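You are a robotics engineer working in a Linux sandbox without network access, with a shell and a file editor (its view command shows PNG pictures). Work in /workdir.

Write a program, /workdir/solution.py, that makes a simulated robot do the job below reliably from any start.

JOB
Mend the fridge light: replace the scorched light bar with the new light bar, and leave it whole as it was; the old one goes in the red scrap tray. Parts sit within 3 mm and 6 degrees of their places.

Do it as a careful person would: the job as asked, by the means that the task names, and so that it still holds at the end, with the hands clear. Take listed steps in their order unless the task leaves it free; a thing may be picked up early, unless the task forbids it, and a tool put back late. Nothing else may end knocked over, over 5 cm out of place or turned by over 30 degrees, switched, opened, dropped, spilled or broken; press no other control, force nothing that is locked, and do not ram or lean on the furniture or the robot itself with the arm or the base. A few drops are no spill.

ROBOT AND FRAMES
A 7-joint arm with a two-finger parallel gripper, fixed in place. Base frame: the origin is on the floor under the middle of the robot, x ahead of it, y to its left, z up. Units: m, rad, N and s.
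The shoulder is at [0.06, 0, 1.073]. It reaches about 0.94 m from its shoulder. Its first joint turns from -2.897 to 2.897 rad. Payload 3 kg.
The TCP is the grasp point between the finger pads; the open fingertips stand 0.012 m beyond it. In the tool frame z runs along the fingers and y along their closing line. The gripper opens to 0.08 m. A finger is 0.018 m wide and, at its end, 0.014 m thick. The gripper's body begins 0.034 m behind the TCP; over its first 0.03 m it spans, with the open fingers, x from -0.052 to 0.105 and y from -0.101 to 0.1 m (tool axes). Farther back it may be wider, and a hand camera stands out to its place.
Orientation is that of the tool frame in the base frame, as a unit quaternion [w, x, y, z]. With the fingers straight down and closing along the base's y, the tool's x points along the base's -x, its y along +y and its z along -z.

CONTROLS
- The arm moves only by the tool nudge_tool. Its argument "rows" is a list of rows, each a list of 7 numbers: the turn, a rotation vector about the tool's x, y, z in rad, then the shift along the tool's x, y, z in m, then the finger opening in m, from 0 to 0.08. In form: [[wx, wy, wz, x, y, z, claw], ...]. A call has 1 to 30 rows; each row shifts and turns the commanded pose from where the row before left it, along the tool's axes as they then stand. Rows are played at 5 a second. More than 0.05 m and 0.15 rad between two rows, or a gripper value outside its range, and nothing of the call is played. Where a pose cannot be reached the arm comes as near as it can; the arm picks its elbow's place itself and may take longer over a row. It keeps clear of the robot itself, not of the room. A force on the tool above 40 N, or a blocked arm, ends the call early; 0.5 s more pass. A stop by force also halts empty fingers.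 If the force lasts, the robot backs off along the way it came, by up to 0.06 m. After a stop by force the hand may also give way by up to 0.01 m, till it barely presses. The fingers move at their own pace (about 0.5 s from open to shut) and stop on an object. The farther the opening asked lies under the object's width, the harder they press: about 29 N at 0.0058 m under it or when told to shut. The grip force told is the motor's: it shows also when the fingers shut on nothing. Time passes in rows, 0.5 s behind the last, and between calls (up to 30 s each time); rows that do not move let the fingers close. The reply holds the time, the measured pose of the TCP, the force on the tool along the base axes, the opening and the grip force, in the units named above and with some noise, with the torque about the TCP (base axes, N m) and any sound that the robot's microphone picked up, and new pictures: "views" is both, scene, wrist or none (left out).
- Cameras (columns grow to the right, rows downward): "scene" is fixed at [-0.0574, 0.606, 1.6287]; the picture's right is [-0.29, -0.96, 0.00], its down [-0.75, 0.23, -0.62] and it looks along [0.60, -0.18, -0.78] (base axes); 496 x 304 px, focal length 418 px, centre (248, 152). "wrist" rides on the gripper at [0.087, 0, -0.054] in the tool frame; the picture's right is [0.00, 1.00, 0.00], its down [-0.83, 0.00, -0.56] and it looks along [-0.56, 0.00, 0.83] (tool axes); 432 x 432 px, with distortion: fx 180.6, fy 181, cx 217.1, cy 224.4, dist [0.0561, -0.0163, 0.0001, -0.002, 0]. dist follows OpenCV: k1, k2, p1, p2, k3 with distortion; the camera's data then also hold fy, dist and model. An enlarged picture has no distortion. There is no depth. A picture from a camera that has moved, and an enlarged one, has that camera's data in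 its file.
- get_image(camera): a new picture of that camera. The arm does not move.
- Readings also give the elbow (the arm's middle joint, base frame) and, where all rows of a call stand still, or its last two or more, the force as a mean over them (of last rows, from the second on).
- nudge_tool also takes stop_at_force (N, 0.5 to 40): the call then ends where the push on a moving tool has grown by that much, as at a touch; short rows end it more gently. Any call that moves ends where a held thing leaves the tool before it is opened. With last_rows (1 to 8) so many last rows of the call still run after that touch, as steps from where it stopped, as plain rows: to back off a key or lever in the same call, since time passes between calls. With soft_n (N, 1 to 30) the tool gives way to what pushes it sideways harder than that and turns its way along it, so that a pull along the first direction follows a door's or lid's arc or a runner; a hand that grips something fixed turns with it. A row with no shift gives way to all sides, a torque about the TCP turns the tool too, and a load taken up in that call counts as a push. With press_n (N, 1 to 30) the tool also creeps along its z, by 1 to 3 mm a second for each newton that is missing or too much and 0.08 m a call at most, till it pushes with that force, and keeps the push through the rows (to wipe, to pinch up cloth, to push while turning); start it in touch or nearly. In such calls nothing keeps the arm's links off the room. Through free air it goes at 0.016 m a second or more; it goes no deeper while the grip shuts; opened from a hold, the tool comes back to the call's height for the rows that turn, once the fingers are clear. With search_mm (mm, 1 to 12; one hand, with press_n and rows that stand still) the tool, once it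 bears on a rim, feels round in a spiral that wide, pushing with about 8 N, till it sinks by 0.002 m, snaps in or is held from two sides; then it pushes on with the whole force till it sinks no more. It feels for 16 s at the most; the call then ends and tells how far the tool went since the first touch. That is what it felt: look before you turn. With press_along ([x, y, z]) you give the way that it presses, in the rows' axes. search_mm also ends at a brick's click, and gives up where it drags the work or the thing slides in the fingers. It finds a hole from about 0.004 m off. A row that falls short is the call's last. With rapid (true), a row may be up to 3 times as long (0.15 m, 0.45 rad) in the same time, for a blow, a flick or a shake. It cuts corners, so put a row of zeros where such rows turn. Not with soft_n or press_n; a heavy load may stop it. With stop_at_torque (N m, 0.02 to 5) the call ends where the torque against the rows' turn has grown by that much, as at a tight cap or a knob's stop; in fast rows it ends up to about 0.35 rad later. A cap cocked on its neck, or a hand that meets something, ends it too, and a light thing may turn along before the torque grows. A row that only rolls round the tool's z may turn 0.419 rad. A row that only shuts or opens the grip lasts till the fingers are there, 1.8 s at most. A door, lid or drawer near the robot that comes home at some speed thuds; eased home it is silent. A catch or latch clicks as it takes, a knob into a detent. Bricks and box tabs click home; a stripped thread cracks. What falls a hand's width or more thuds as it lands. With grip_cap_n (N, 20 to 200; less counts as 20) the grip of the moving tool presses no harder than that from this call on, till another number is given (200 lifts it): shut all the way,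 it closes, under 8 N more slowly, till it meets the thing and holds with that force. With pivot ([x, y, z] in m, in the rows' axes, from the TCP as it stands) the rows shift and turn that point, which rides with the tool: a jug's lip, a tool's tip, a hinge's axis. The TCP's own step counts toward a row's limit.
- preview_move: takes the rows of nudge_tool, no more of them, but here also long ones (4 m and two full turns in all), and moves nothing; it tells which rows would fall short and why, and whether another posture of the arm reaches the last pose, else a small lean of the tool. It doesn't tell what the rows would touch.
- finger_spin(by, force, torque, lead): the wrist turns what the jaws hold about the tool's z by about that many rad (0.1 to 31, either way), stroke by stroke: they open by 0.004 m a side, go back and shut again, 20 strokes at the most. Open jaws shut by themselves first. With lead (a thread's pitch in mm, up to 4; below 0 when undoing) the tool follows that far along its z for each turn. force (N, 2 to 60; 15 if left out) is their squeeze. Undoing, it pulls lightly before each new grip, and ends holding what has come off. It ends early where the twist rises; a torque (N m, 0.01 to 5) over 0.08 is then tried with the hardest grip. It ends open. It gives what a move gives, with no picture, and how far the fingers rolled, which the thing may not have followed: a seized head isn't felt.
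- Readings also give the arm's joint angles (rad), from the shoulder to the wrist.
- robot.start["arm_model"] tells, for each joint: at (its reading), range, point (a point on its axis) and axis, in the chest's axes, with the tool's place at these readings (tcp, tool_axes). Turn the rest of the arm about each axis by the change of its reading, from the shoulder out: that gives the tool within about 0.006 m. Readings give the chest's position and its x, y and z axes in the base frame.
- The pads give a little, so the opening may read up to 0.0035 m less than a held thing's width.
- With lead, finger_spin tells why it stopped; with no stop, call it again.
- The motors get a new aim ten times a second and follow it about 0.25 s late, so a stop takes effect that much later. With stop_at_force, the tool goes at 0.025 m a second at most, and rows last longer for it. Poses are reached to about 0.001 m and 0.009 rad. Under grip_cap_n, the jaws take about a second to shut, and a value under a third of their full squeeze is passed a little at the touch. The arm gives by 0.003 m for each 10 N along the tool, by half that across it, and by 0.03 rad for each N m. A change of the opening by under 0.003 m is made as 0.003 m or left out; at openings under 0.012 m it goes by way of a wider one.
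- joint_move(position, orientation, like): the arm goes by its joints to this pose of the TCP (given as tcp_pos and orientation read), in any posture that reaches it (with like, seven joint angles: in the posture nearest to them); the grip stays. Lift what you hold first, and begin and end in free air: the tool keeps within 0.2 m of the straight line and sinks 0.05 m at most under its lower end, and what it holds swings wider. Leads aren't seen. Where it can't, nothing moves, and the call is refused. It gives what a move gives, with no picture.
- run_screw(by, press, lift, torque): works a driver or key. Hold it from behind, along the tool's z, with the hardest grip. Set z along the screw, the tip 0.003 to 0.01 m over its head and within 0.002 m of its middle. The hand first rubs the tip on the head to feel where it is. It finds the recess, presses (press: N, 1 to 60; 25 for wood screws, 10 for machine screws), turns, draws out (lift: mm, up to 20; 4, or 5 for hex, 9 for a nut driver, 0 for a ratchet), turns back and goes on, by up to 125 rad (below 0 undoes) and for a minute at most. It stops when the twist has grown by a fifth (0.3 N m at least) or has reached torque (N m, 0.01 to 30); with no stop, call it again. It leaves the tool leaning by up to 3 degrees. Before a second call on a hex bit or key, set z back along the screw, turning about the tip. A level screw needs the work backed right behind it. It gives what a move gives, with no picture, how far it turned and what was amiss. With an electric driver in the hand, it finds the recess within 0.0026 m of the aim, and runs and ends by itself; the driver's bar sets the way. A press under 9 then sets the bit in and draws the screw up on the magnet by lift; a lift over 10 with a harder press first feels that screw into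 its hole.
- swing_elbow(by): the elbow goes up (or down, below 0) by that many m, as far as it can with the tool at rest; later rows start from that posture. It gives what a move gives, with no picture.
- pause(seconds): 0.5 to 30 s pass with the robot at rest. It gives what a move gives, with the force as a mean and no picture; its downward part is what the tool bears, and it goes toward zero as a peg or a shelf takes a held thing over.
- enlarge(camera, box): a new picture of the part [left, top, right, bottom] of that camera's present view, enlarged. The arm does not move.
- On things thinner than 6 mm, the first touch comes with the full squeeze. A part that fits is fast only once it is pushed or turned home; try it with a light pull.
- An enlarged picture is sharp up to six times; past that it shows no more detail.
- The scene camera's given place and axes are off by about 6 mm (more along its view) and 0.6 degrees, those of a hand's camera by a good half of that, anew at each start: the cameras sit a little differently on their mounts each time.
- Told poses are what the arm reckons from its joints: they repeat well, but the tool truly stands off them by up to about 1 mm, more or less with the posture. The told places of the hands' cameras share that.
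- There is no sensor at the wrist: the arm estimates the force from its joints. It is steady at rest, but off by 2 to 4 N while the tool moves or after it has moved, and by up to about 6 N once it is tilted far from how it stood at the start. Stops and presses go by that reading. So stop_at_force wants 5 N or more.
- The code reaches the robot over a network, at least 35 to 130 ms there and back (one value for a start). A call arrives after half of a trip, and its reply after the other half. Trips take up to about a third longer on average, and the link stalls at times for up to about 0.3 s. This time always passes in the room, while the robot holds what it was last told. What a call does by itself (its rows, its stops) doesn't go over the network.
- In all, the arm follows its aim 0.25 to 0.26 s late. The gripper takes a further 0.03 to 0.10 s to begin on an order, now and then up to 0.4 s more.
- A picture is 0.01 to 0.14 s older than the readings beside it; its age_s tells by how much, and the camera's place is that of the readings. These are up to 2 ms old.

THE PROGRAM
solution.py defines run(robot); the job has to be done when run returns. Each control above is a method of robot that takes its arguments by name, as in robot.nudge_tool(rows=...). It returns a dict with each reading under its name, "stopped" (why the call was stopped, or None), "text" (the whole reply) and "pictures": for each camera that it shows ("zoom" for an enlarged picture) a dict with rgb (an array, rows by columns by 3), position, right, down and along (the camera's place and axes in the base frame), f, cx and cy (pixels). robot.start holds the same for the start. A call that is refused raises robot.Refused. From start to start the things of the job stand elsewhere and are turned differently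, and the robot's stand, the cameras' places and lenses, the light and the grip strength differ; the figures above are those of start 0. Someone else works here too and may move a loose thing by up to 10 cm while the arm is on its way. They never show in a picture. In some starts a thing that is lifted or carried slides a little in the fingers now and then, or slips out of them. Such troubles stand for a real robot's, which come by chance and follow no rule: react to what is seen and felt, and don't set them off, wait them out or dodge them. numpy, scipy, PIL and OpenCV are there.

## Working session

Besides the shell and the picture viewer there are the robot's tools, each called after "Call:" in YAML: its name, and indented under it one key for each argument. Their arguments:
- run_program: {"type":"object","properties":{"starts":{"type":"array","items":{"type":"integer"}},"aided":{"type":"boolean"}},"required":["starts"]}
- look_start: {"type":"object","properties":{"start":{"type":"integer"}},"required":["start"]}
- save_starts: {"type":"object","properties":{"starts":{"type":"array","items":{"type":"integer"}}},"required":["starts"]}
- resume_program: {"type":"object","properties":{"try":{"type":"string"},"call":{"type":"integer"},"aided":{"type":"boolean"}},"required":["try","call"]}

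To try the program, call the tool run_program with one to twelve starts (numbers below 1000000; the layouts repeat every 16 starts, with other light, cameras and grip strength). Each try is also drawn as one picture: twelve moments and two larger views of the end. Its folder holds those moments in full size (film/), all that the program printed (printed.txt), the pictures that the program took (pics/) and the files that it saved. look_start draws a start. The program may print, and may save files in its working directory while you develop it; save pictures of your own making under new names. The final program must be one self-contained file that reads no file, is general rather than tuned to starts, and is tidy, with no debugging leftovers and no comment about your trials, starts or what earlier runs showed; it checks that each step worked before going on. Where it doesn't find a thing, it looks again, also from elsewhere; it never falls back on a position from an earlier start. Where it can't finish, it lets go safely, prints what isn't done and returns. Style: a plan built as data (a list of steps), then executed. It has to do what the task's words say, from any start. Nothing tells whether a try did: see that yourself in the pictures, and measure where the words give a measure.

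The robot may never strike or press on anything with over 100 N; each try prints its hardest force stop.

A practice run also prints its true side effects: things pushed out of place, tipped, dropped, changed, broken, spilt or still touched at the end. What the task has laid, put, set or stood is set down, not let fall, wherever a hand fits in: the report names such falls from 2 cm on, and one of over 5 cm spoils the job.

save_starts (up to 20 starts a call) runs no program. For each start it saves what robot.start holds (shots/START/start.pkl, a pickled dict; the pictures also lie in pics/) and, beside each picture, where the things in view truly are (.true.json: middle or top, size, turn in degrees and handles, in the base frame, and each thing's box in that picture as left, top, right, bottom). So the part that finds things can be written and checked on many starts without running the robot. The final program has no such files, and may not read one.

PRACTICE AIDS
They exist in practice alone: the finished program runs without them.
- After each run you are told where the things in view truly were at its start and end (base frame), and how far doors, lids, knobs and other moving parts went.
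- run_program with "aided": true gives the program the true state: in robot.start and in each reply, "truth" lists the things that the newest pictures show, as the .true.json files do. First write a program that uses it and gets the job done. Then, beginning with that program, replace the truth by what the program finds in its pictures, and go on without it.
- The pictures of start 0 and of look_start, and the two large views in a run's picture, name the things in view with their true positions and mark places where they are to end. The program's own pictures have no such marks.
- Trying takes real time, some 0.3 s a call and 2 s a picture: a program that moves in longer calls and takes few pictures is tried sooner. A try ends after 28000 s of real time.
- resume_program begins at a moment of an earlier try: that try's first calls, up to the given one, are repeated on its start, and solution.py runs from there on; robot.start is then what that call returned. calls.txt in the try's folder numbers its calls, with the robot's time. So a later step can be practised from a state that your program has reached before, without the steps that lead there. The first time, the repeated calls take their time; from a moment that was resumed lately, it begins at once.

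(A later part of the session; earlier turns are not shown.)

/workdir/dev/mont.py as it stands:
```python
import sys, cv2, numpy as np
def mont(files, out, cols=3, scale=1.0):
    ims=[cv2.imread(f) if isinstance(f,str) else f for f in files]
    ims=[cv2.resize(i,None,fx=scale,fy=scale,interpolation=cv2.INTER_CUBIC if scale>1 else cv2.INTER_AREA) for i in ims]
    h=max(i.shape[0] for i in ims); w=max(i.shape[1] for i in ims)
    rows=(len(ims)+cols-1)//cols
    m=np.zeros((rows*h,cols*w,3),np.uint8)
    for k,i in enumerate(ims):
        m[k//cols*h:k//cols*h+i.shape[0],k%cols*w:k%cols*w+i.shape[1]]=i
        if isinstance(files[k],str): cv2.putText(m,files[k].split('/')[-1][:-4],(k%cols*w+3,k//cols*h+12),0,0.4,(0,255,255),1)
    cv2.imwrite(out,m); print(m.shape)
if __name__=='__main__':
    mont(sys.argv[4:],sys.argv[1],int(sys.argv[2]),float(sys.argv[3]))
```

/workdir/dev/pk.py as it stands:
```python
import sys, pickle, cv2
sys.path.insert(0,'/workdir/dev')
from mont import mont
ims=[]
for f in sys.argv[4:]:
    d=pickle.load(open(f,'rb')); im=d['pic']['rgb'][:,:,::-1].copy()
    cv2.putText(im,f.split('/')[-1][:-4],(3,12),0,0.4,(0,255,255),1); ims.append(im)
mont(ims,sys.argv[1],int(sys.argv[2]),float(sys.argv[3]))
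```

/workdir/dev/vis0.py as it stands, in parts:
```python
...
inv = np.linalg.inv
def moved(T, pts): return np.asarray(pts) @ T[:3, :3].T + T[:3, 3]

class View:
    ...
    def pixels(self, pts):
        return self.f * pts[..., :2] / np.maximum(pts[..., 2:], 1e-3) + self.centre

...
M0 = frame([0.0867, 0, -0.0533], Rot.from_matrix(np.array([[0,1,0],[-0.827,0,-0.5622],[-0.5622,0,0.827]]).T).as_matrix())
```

View /workdir/pics/m1.png

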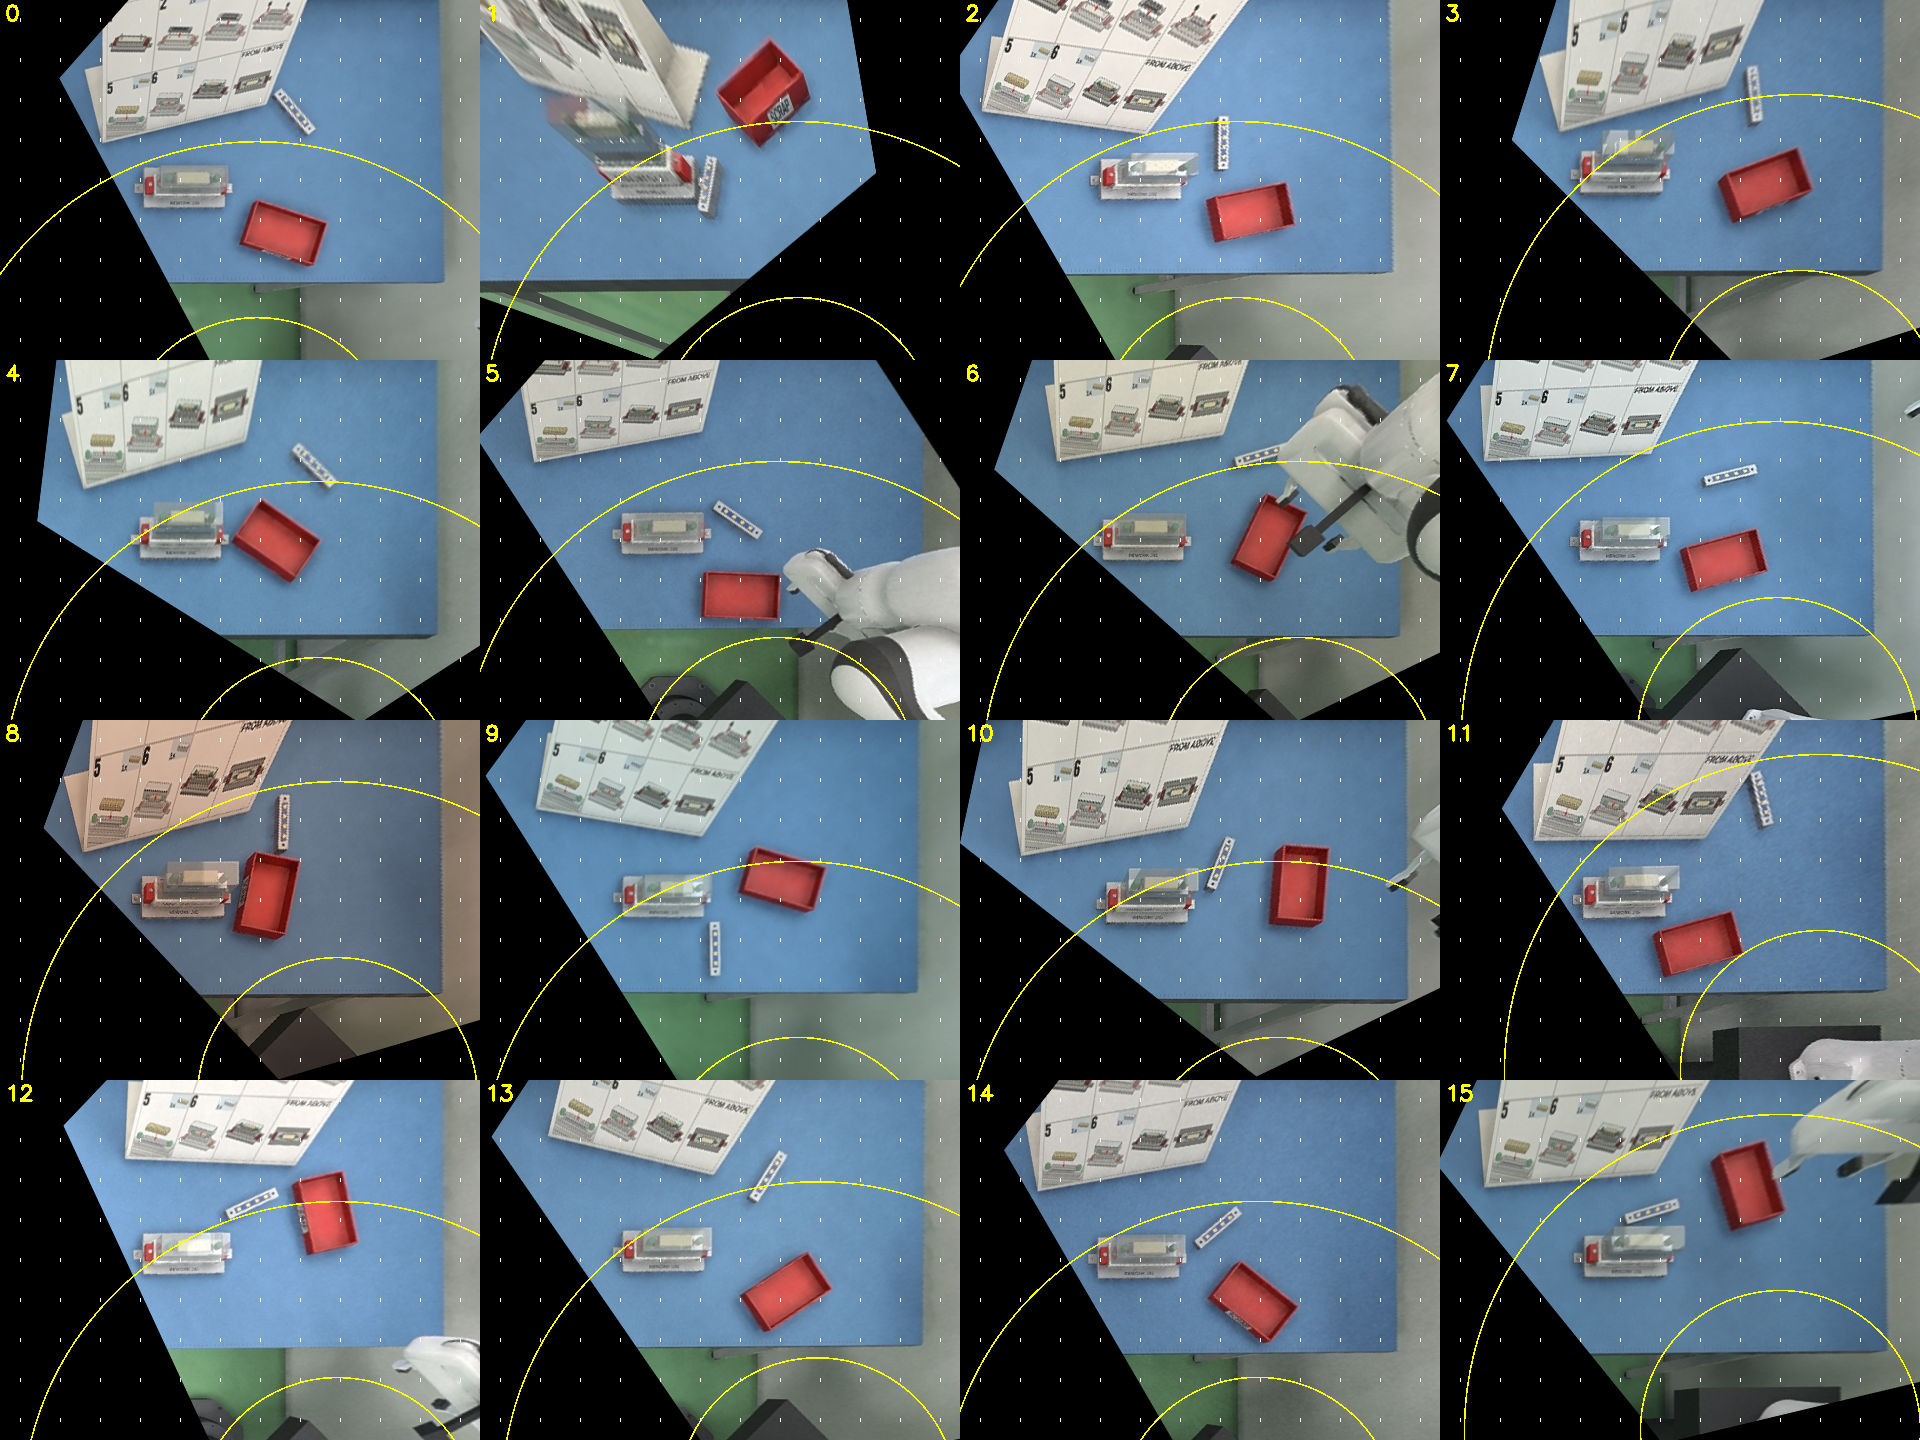

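```bash
cd /workdir; python3 dev/pk.py pics/m1.png 4 1 runs/005_start5/{s1_a,s2_a,s3_a,s4_a,s5_a,cover_held,diffuser_held,clip1_held,refl_held,bar_held,cover_laid_a,refl_laid_a}.pkl; python3 dev/pk.py pics/m2.png 4 1 runs/006_start*/over.pkl
```

```text
(1296, 1728, 3)
(864, 1728, 3)
```

View /workdir/pics/m1.png

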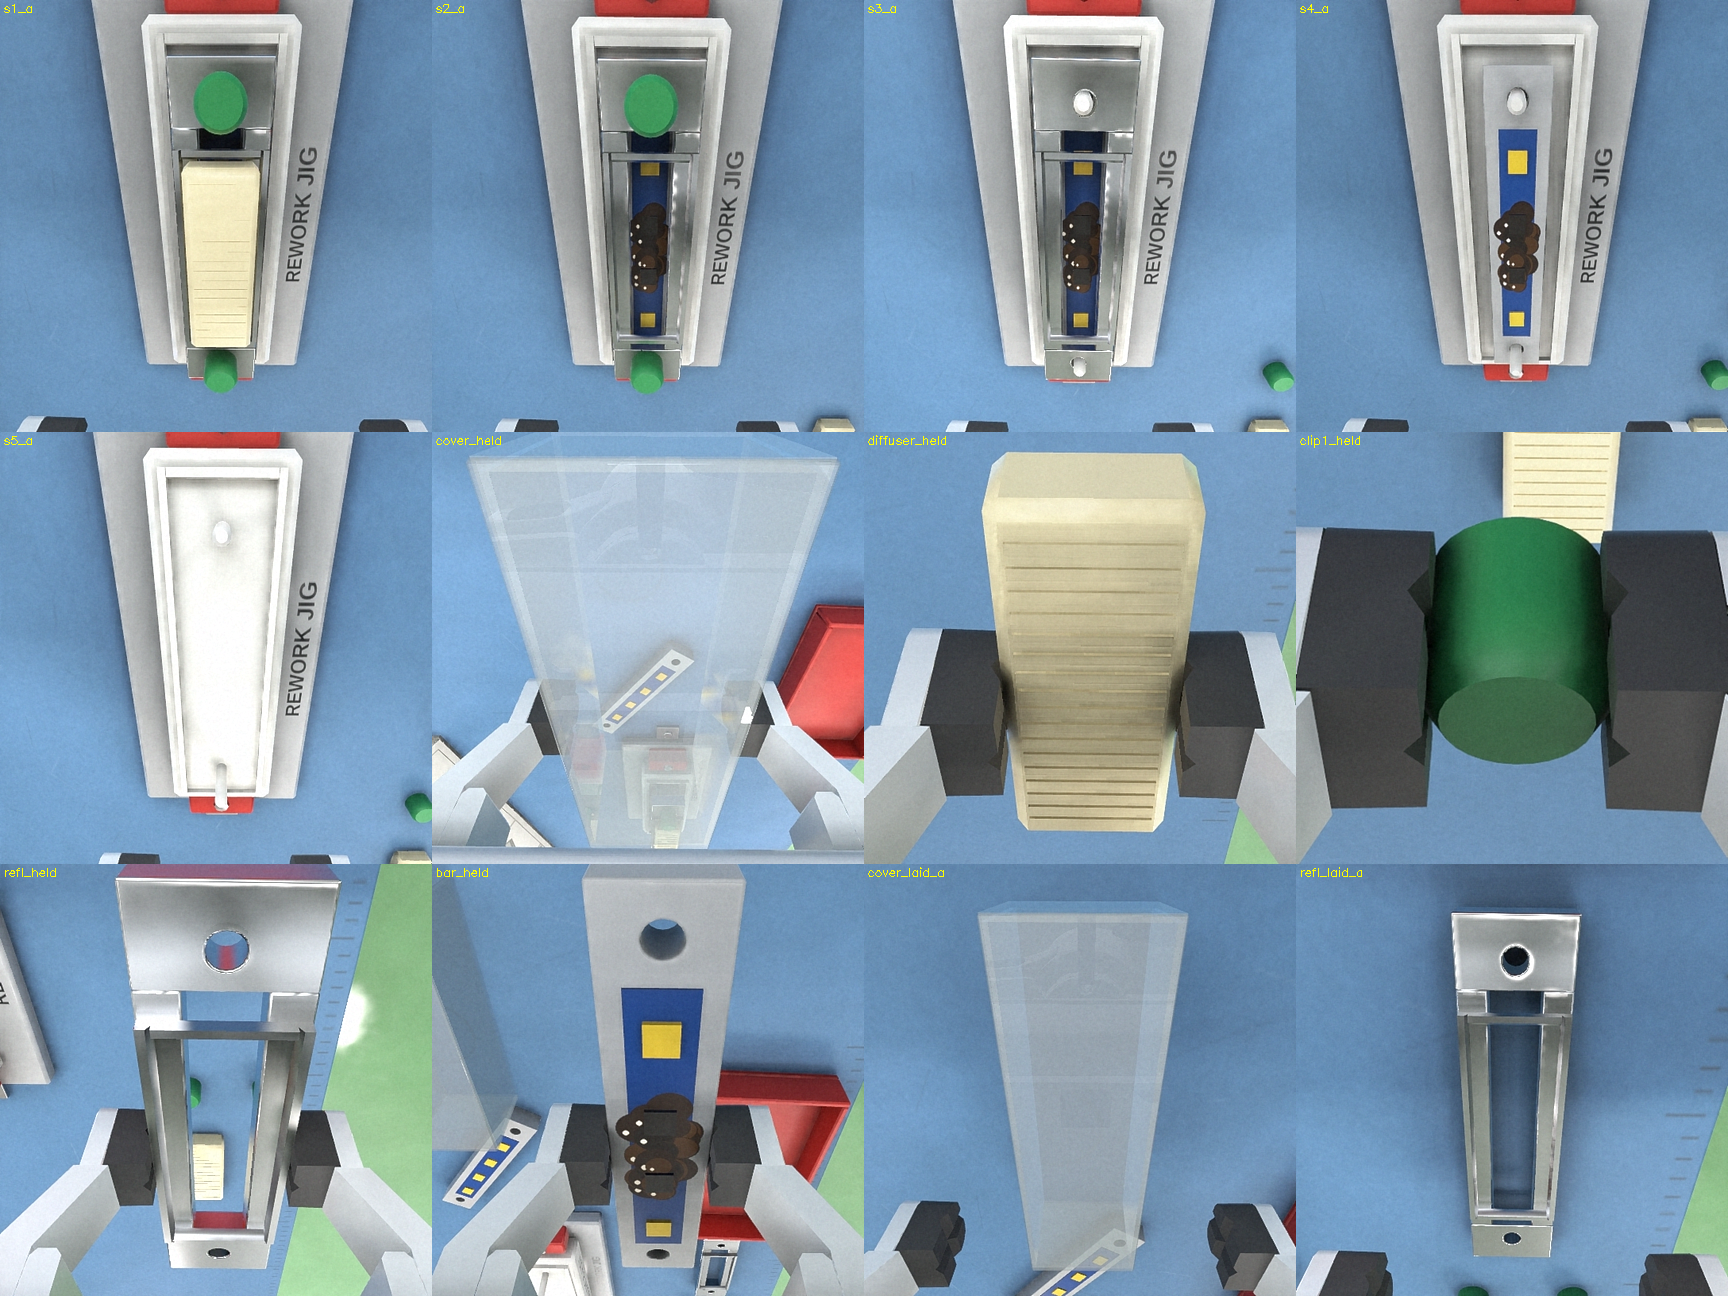

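View /workdir/pics/m2.png

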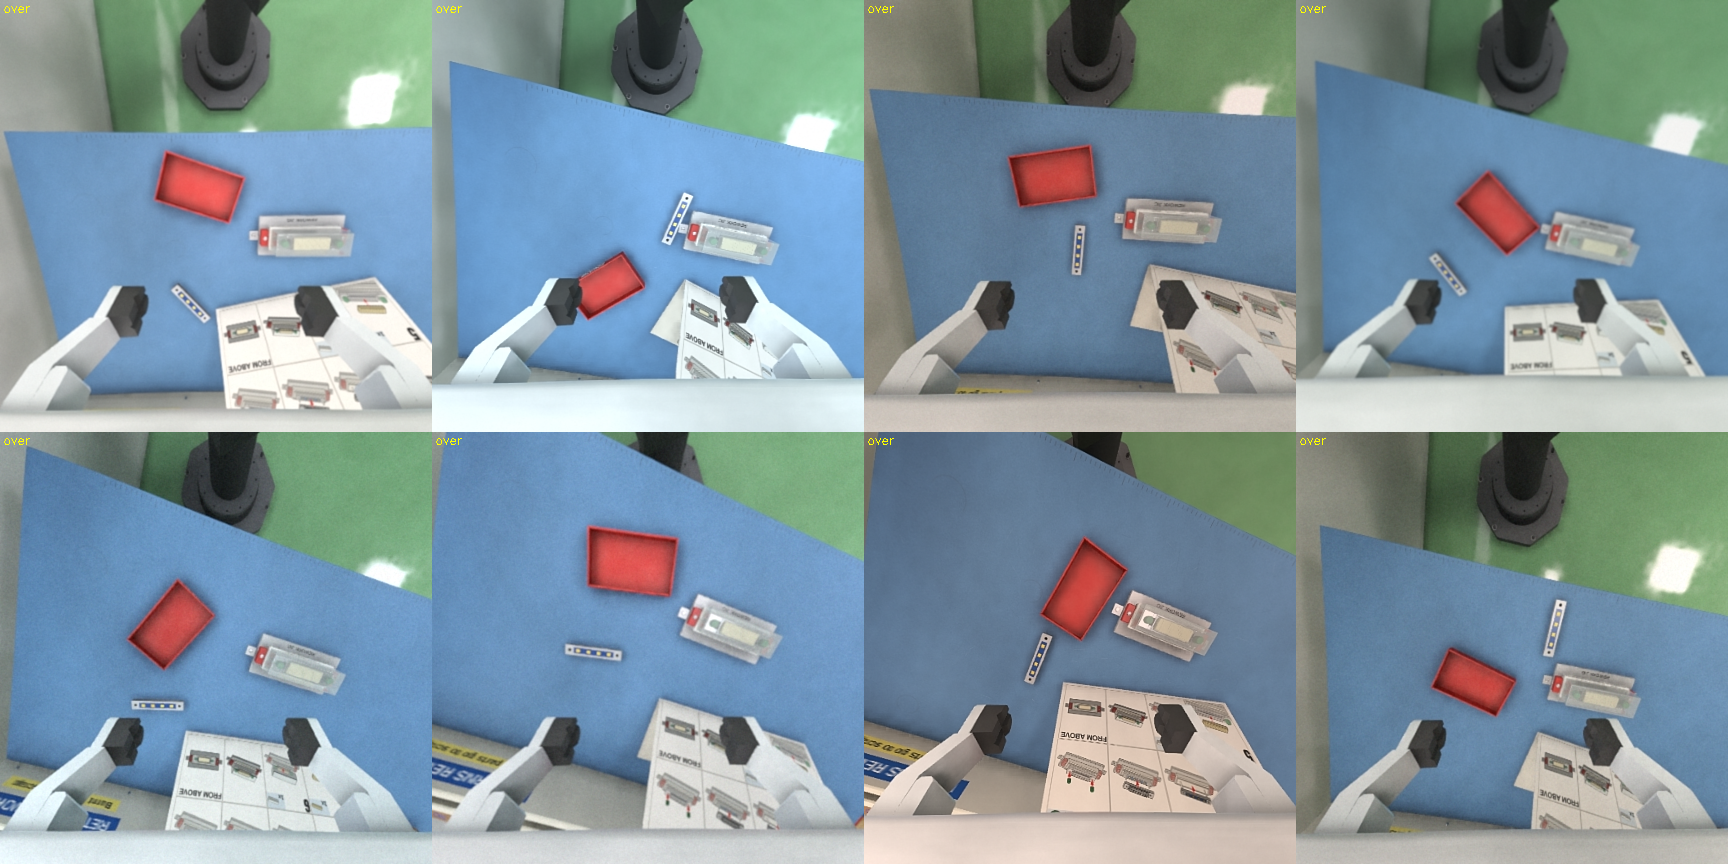

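```bash
cd /workdir; cat > /tmp/a.py <<'E'
import sys; sys.path.insert(0,'/workdir/dev')
from vis0 import *; from mont import mont
D='/workdir/runs/005_start5/'
C,J=pickle.load(open('/workdir/dev/cal5.pk','rb'))
ims=[]
for n in ['fing_full','cover_grip','refl_grip']:
    d=pickle.load(open(D+n+'.pkl','rb')); v=View(d['pic']); w=d['w']; print(n,w,v.f,v.centre)
    im=cv2.resize(d['pic']['rgb'][:,:,::-1],None,fx=1.5,fy=1.5)
    for s in (1,-1):
      for pts,col in (([(x,s*(w/2+y),z) for x in(-.009,.009) for y in (0,.014) for z in (-.006,.012)],(0,255,0)),
                  ([(x,s*(w/2+y),z) for x in(-.011,.011) for y,z in ((.006,-.006),(.018,0.006),(.022,-.034),(.05,-.034))],(255,0,255))):
        q=v.pixels(moved(inv(M0@C),np.array(pts)))*1.5
        cv2.polylines(im,[cv2.convexHull(q.astype(np.int32))],True,col,1)
    ims.append(im)
mont(ims,'/workdir/pics/m1.png',3,1)
def ch(c): r,g,b=c; return np.round([(b-r)/(b+r),(2*g-r-b)/(2*g+r+b)],2)
def at(n,pts):
    im=pickle.load(open(D+n+'.pkl','rb'))['pic']['rgb'].astype(float)
    for k,(x,y) in pts.items():
        c=im[y-2:y+3,x-2:x+3].mean((0,1)); print(n,k,c.round(),ch(c))
at('s1_a',dict(bench=(40,200),bench2=(380,100),plate=(125,100),clip=(220,100),diff=(220,250),clamp=(200,5)))
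at('s4_a',dict(strip=(222,140),led=(222,162),bar=(222,75)))
at('cover_laid_a',dict(bench=(60,200),cov=(220,200),cov2=(150,100)))
at('refl_laid_a',dict(bench=(60,200),r=(190,90),r2=(185,250)))
at('refl_held',dict(floor=(400,300)))
at('cover_held',dict(tray=(410,250),wall=(400,190)))
E
python3 /tmp/a.py; tail -5 runs/005_start5/calls.txt; ls runs/005_start5 | grep -v pkl
```

```text
fing_full 0.08 180.6 [216.6 223.9]
cover_grip 0.0503 295.6 [215.4 166.2]
refl_grip 0.0331 374.8 [210.9 143. ]
(648, 1944, 3)
s1_a bench [ 98. 136. 173.] [0.27 0.  ]
s1_a bench2 [ 93. 130. 167.] [ 0.29 -0.  ]
s1_a plate [153. 157. 158.] [0.01 0.01]
s1_a clip [ 61. 147.  88.] [0.19 0.33]
s1_a diff [242. 233. 190.] [-0.12  0.04]
s1_a clamp [181.  62.  57.] [-0.52 -0.32]
s4_a strip [ 45.  76. 138.] [ 0.51 -0.09]
s4_a led [232. 204.  66.] [-0.56  0.16]
s4_a bar [176. 179. 181.] [0.01 0.  ]
cover_laid_a bench [113. 154. 195.] [ 0.27 -0.  ]
cover_laid_a cov [150. 163. 174.] [0.07 0.  ]
cover_laid_a cov2 [155. 172. 186.] [0.09 0.  ]
refl_laid_a bench [100. 141. 179.] [0.28 0.  ]
refl_laid_a r [170. 176. 177.] [0.02 0.01]
refl_laid_a r2 [140. 147. 138.] [-0.01  0.03]
refl_held floor [164. 208. 158.] [-0.02  0.13]
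cover_held tray [249. 107. 100.] [-0.43 -0.24]
cover_held wall [174.  62.  63.] [-0.47 -0.32]
193 242.0 s nudge_tool
194 242.0 s enlarge
195 245.2 s nudge_tool
196 245.3 s enlarge
197 248.6 s nudge_tool
calls.txt
film
film.png
pics
printed.txt
solution.py
```

View /workdir/pics/m1.png

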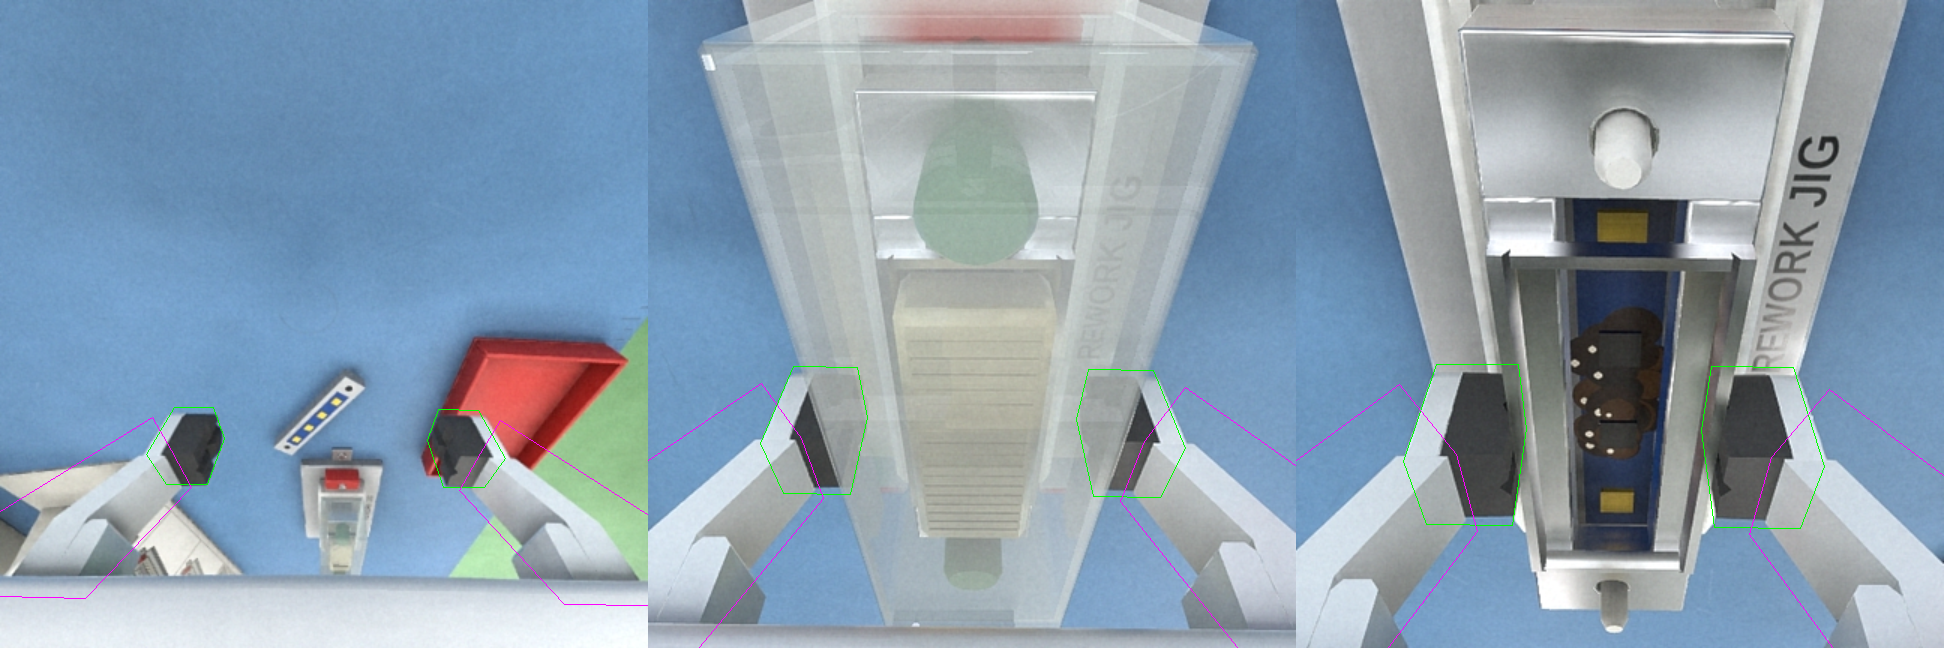

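```bash
cd /workdir; cat dev/cal2.py | head -60; echo ------; cat dev/cal3.py; echo -----; sed -n 1,80p runs/005_start5/solution.py | tail -45
```

```text
import sys; sys.path.insert(0,'/workdir/dev')
from vis0 import *; from mont import mont
np.set_printoptions(precision=2,suppress=True,linewidth=200)
D='/workdir/runs/005_start5/'
L=lambda n: View(pickle.load(open(D+n+'.pkl','rb'))['pic'])
views=[L('cal%02d'%k) for k in range(13)]
names='plateL plateW plateH pb tabEnd tabW tabH clampEnd clampW clampH bev'.split()
g0=np.array([0.2,0.1,0.012,0.001,0.122,0.024,0.004,0.098,0.04,0.028,0.0015])
def jig(g,cover=True):
    pl,pw,ph,pb,te,tw,th,ce,cw,ch,b=g
    S=[(block(pl,pw,0,ph,bevel=pb),PALE),(block(2*te,tw,0,th),PALE),(block(0.164,0.06,0.012,0.034),None)]
    S+=[(block(0.154,0.05,0.034,0.076),PALE)] if cover else [(block(0.136,0.034,0.034,0.072),None)]
    S+=[(block(ce-0.08,cw,ph,ch,(s*(ce+0.08)/2,0),b),RED) for s in (-1,1)]
    return Shape(S)
J0=pose([0.272,0.626,0.74],[0,0,-np.pi/4])
def job(v,c=True):
    return (v,jig(g0,c),lambda x: moved(inv(v.told@pose(x[:3],x[3:6]))@J0@pose(x[6:9],[0,0,x[9]]),jig(g0+x[10:],c).verts),())
jobs=[job(v) for v in views]+[job(L('s%d_%s'%(k,c)),False) for k in (1,3,5) for c in 'abc']
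x,sup,rms,sd,info=fit(jobs,np.zeros(21),[0.003]*3+[0.006]*3+[0.003]*3+[0.01]+[0.001]*11,[0.004,0.003,0.002,0.001,0.001,0.0007])
print(x[:10]*1000,sup,rms,sd*1000); print(dict(zip(names,np.round((g0+x[10:])*1000,2).tolist())))
C=pose(x[:3],x[3:6]); J=J0@pose(x[6:9],[0,0,x[9]])
pickle.dump((C,J),open('/workdir/dev/cal5.pk','wb'))
g=g0+x[10:]
for jb in jobs:
    v,sh=jb[0],jb[1]; V=jig(g,len(sh.solids) and jb in jobs[:13]).verts if False else jb[2](x)
    Vj=moved(inv(J)@v.told@C,V)
    y,sup,rms,sd,_=fit([(v,sh,lambda y: moved(inv(v.told@C)@J@pose(y[:3],[0,0,y[3]]),Vj),())],np.zeros(4),[0.003]*3+[0.01],[0.002,0.001,0.0007])
    print(y*1000,round(sup,2),round(rms,2))
def rectify(v,T,z,xr,yr,res=0.0001):
    X,Y=np.meshgrid(np.arange(*xr,res),np.arange(yr[1],yr[0],-res))
    q=v.pixels(moved(inv(v.told@C)@T,np.dstack([X,Y,np.full_like(X,z)]))).astype('f4')
    im=np.clip(cv2.remap(v.rgb,q[...,0],q[...,1],cv2.INTER_CUBIC),0,255).astype('u1')[:,:,::-1].copy()
    for g in np.arange(np.ceil(xr[0]*200)/200,xr[1],0.005):
        c=int(round((g-xr[0])/res)); cv2.line(im,(c,0),(c,10),(0,0,255)); cv2.putText(im,'%d'%round(g*1000),(c-8,22),0,0.35,(0,0,255))
        for h in np.arange(np.ceil(yr[0]*200)/200,yr[1],0.005): cv2.circle(im,(c,int(round((yr[1]-h)/res))),1,(0,0,255),-1)
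    for h in np.arange(np.ceil(yr[0]*200)/200,yr[1],0.005): cv2.putText(im,'%d'%round(h*1000),(0,int((yr[1]-h)/res)+4),0,0.35,(0,0,255))
    return im
mont([rectify(L(n),J,z,(0.028,0.09),(-0.033,0.033)) for n,z in (('s5_a',0.037),('s5_c',0.037),('s3_a',0.056),('s3_c',0.056),('s3_a',0.059),('s3_c',0.059))],'/workdir/pics/m1.png',3,1)
------
import sys; sys.path.insert(0,'/workdir/dev')
from vis0 import *; from mont import mont
np.set_printoptions(precision=2,suppress=True,linewidth=200)
D='/workdir/runs/005_start5/'
L=lambda n: View(pickle.load(open(D+n+'.pkl','rb'))['pic'])
C,J=pickle.load(open('/workdir/dev/cal5.pk','rb'))
ims=[]
def go(tag,make,g0,names,laid,T0,held=None,zg=None):
    g0=np.array(g0); jobs=[]
    for n in laid:
        v=L(n); jobs.append((v,make(*g0),lambda x,v=v: moved(inv(v.told@C)@T0@pose(x[:3],[0,0,x[3]]),make(*(g0+x[10:])).verts),()))
    if held:
        v=L(held); jobs.append((v,make(*g0),lambda x,v=v: moved(inv(M0@C)@pose([0,0,zg],[np.pi,0,0])@pose(x[4:7],x[7:10]),make(*(g0+x[10:])).verts),()))
    x,sup,rms,sd,info=fit(jobs,np.zeros(10+len(g0)),[0.003,0.003,0.0005,0.02]+[0.002]*3+[0.02]*3+[0.001]*len(g0),[0.003,0.002,0.0015,0.001,0.0007,0.0005,0.0003])
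    print(tag,x[:10]*1000,round(sup,2),round(rms,2),dict(zip(names.split(),np.round((g0+x[10:])*1000,2).tolist())))
    d=draw(info,1); ims.extend([d[0],d[-1]])
def bar(sl,sw,led,u1,u2,lz,hr):
    return Shape([(block(0.132,0.024,0,0.012),PALE)],[(rect(sl,sw,0.012),BLUE)]+[(rect(led,led,lz,(u,0)),PALE) for u in (u1,u2,-u1,-u2)]+[(ring(hr,0.012,16,(u,0)),DARK) for u in (0.056,-0.056)])
go('bar',bar,[0.096,0.013,0.007,0.012,0.036,0.0125,0.0036],'sl sw led u1 u2 lz hr',['new_a','new_b'],pose([0.424,0.517,0.7395],[0,0,np.radians(-80)]))
def dif(l,w,h,b): return Shape([(block(l,w,0,h,bevel=b),PALE)])
go('dif',dif,[0.076,0.026,0.013,0.002],'l w h b',['diffuser_laid_'+c for c in 'abc'],pose([0.024,0.661,0.7395],[0,0,-np.pi/4]),'diffuser_held',0.016)
def clip(r,h,r2,h2,r0): return Shape([(np.r_[ring(r0,0),ring(r,0.001),ring(r,h2),ring(r2,h)],GREEN)],[(ring(r2,h),ANY)])
go('clip',clip,[0.008,0.015,0.0065,0.013,0.008],'r h r2 h2 r0',['clip1_laid_'+c for c in 'abc'],pose([0.095,0.605,0.7395],[0,0,-np.pi/4]),'clip1_held',0.0125)
def cov(l,w,h): return Shape([(block(l,w,0,h),PALE)],[(rect(l,w,h),PALE)])
go('cov',cov,[0.154,0.05,0.042],'l w h',['cover_laid_'+c for c in 'abc'],pose([0.52,0.407,0.7395],[0,0,-np.pi/4]),'cover_held',0.0315)
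def ref(l,w,h,hr,pl,pw): return Shape([(block(l,w,0,h),None),(block(pl,pw,h,0.013),None)],[(rect(l,w,h),ANY)]+[(ring(hr,h,16,(u,0)),ANY) for u in (0.056,-0.056)])
go('ref',ref,[0.136,0.034,0.010,0.0038,0.083,0.033],'l w h hr pl pw',['refl_laid_'+c for c in 'abc'],pose([0.159,0.513,0.7395],[0,0,-np.pi/4]),'refl_held',0.0132)
mont(ims,'/workdir/pics/m1.png',5,0.9)
# tool-frame points of the finger pad from the zoom
v=L('fing_l'); Tc=M0@C
for nm,px in dict(topL=(157,35),topR=(277,39),midL=(70,190),midR=(192,190),botL=(150,306),botR=(246,304)).items():
    d=Tc[:3,:3]@np.r_[(np.array(px)-v.centre)/v.f,1]
    x=0.0088 if nm[0]!='b' else -0.0088
    print(nm,(Tc[:3,3]+d*(x-Tc[0,3])/d[0])*1000)
a=pickle.load(open(D+'fing_full.pkl','rb'))['pic']; b=pickle.load(open(D+'fing_both.pkl','rb'))['pic']
for h in (0,0.5):
    K=np.array([[a['f'],0,a['cx']-h],[0,a['fy'],a['cy']-h],[0,0,1]]); K2=np.array([[b['f'],0,b['cx']-h],[0,b['f'],b['cy']-h],[0,0,1]])
    m=cv2.initUndistortRectifyMap(K,a['dist'],None,K2,(432,432),cv2.CV_32FC1)
    u=cv2.remap(a['rgb'],*m,cv2.INTER_CUBIC)[150:300,:140].mean(2).astype('f4'); w=cv2.GaussianBlur(b['rgb'],(0,0),1)[150:300,:140].mean(2).astype('f4')
    print(h,cv2.findTransformECC(u,w,np.eye(2,3,dtype='f4'),cv2.MOTION_TRANSLATION)[1][:,2])
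    u=cv2.remap(a['rgb'],*m,cv2.INTER_CUBIC)[150:300,300:].mean(2).astype('f4'); w=cv2.GaussianBlur(b['rgb'],(0,0),1)[150:300,300:].mean(2).astype('f4')
    print(h,cv2.findTransformECC(u,w,np.eye(2,3,dtype='f4'),cv2.MOTION_TRANSLATION)[1][:,2])
-----
        s.cp, s.cR = p, R
        s.say(tag, p, R)
        if s.last['stopped'] or 'out of reach' in s.last['text']: s.cp, s.cR = s.p, s.R
        if 'out of reach' in s.last['text'] or 'its limit' in (s.last['stopped'] or ''): raise SystemError('abort')
        return s.last
    def grip(s, claw, n=3, **kw):
        s.claw = claw
        s.last = s.r.nudge_tool(rows=[[0,0,0,0,0,0,claw]]*n, **kw)
        s.say('grip', s.cp, s.cR)
    def say(s, tag, p, R):
        l = s.last
        known = ('t:','tcp_pos','orientation','force','wrist_torque','width','grip_force','joint','elbow','chest','pictures','truth','stopped in','stops so far','mean force')
        print(tag, 't', l['t'], 'z', l['tcp_pos'][2], 'err', np.round((s.p-p)*1000, 1), np.round(Rot.from_matrix(s.R@R.T).as_rotvec()*1000), 'F', l['force'], 'w', l['width'], 'g', l['grip_force'], 'q7', l['joint angles'][6], (l['stopped'] or '')[:50], [x for x in l['text'].split('\n') if not x.startswith(known)] or '')
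    def shot(s, name, box=None):
        r = s.r.get_image(camera='wrist') if box is None else s.r.enlarge(camera='wrist', box=box)
        pic = list(r['pictures'].values())[0]
        pickle.dump(dict(pic=pic, p=s.p, R=s.R, w=s.last['width'], truth=r.get('truth')), open(name + '.pkl', 'wb'))
        return r
    def zoom(s, name, pts, margin=6):
        q = (np.array(pts) - s.p) @ s.R - [0.087, 0, -0.054]
        x, y, z = q[:,1], q @ [-0.8274, 0, -0.5616], q @ [-0.5616, 0, 0.8274]
        x, y = x/z, y/z; r2 = x*x+y*y; k = 1+0.0561*r2-0.0163*r2*r2
        px, py = 217.1+180.6*x*k, 224.4+181*y*k
        h = max(np.ptp(px), np.ptp(py))/2+margin; h = min(max(h, 36), 215)
        cx, cy = np.clip([(px.min()+px.max())/2, (py.min()+py.max())/2], h, 432-h)
        return s.shot(name, [int(cx-h), int(cy-h), int(cx-h)+int(2*h), int(cy-h)+int(2*h)])

def run(robot):
    a = Arm(robot)
    T = {t['name']: t for t in robot.start['truth']}
    c = np.array(T['light cover']['centre']); yaw = np.radians(T['light cover']['yaw'])
    u = np.array([np.cos(yaw), np.sin(yaw), 0]); v = np.array([-u[1], u[0], 0])
    def P(du, dv, z): return np.array([*(c + du*u + dv*v)[:2], z])
    def box(du, dv, L, W, z0, z1): return [P(du+i*L/2, dv+j*W/2, z) for i in (-1,1) for j in (-1,1) for z in (z0,z1)]
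    R = down(yaw)
    jig = box(0,0,0.25,0.09,0.74,0.78)
    def survey(name, pts):
        a.go(P(-0.02,0,0.88), R); a.zoom(name+'_a', pts)
        a.go(P(0,0.0,0.86), down(yaw-np.pi/2)); a.zoom(name+'_b', pts)
        a.zoom(name+'_c', box(0.056,0,0.06,0.05,0.77,0.81))
        a.go(P(0,0,0.88), R)
    def move(name, du, zg, opening, dest, dz, size):
        a.go(P(du,0,0.87), R, claw=opening)
        a.go(P(du,0,zg), step=0.02, stop_at_force=10)
        a.grip(0.0, n=5, grip_cap_n=40)
```

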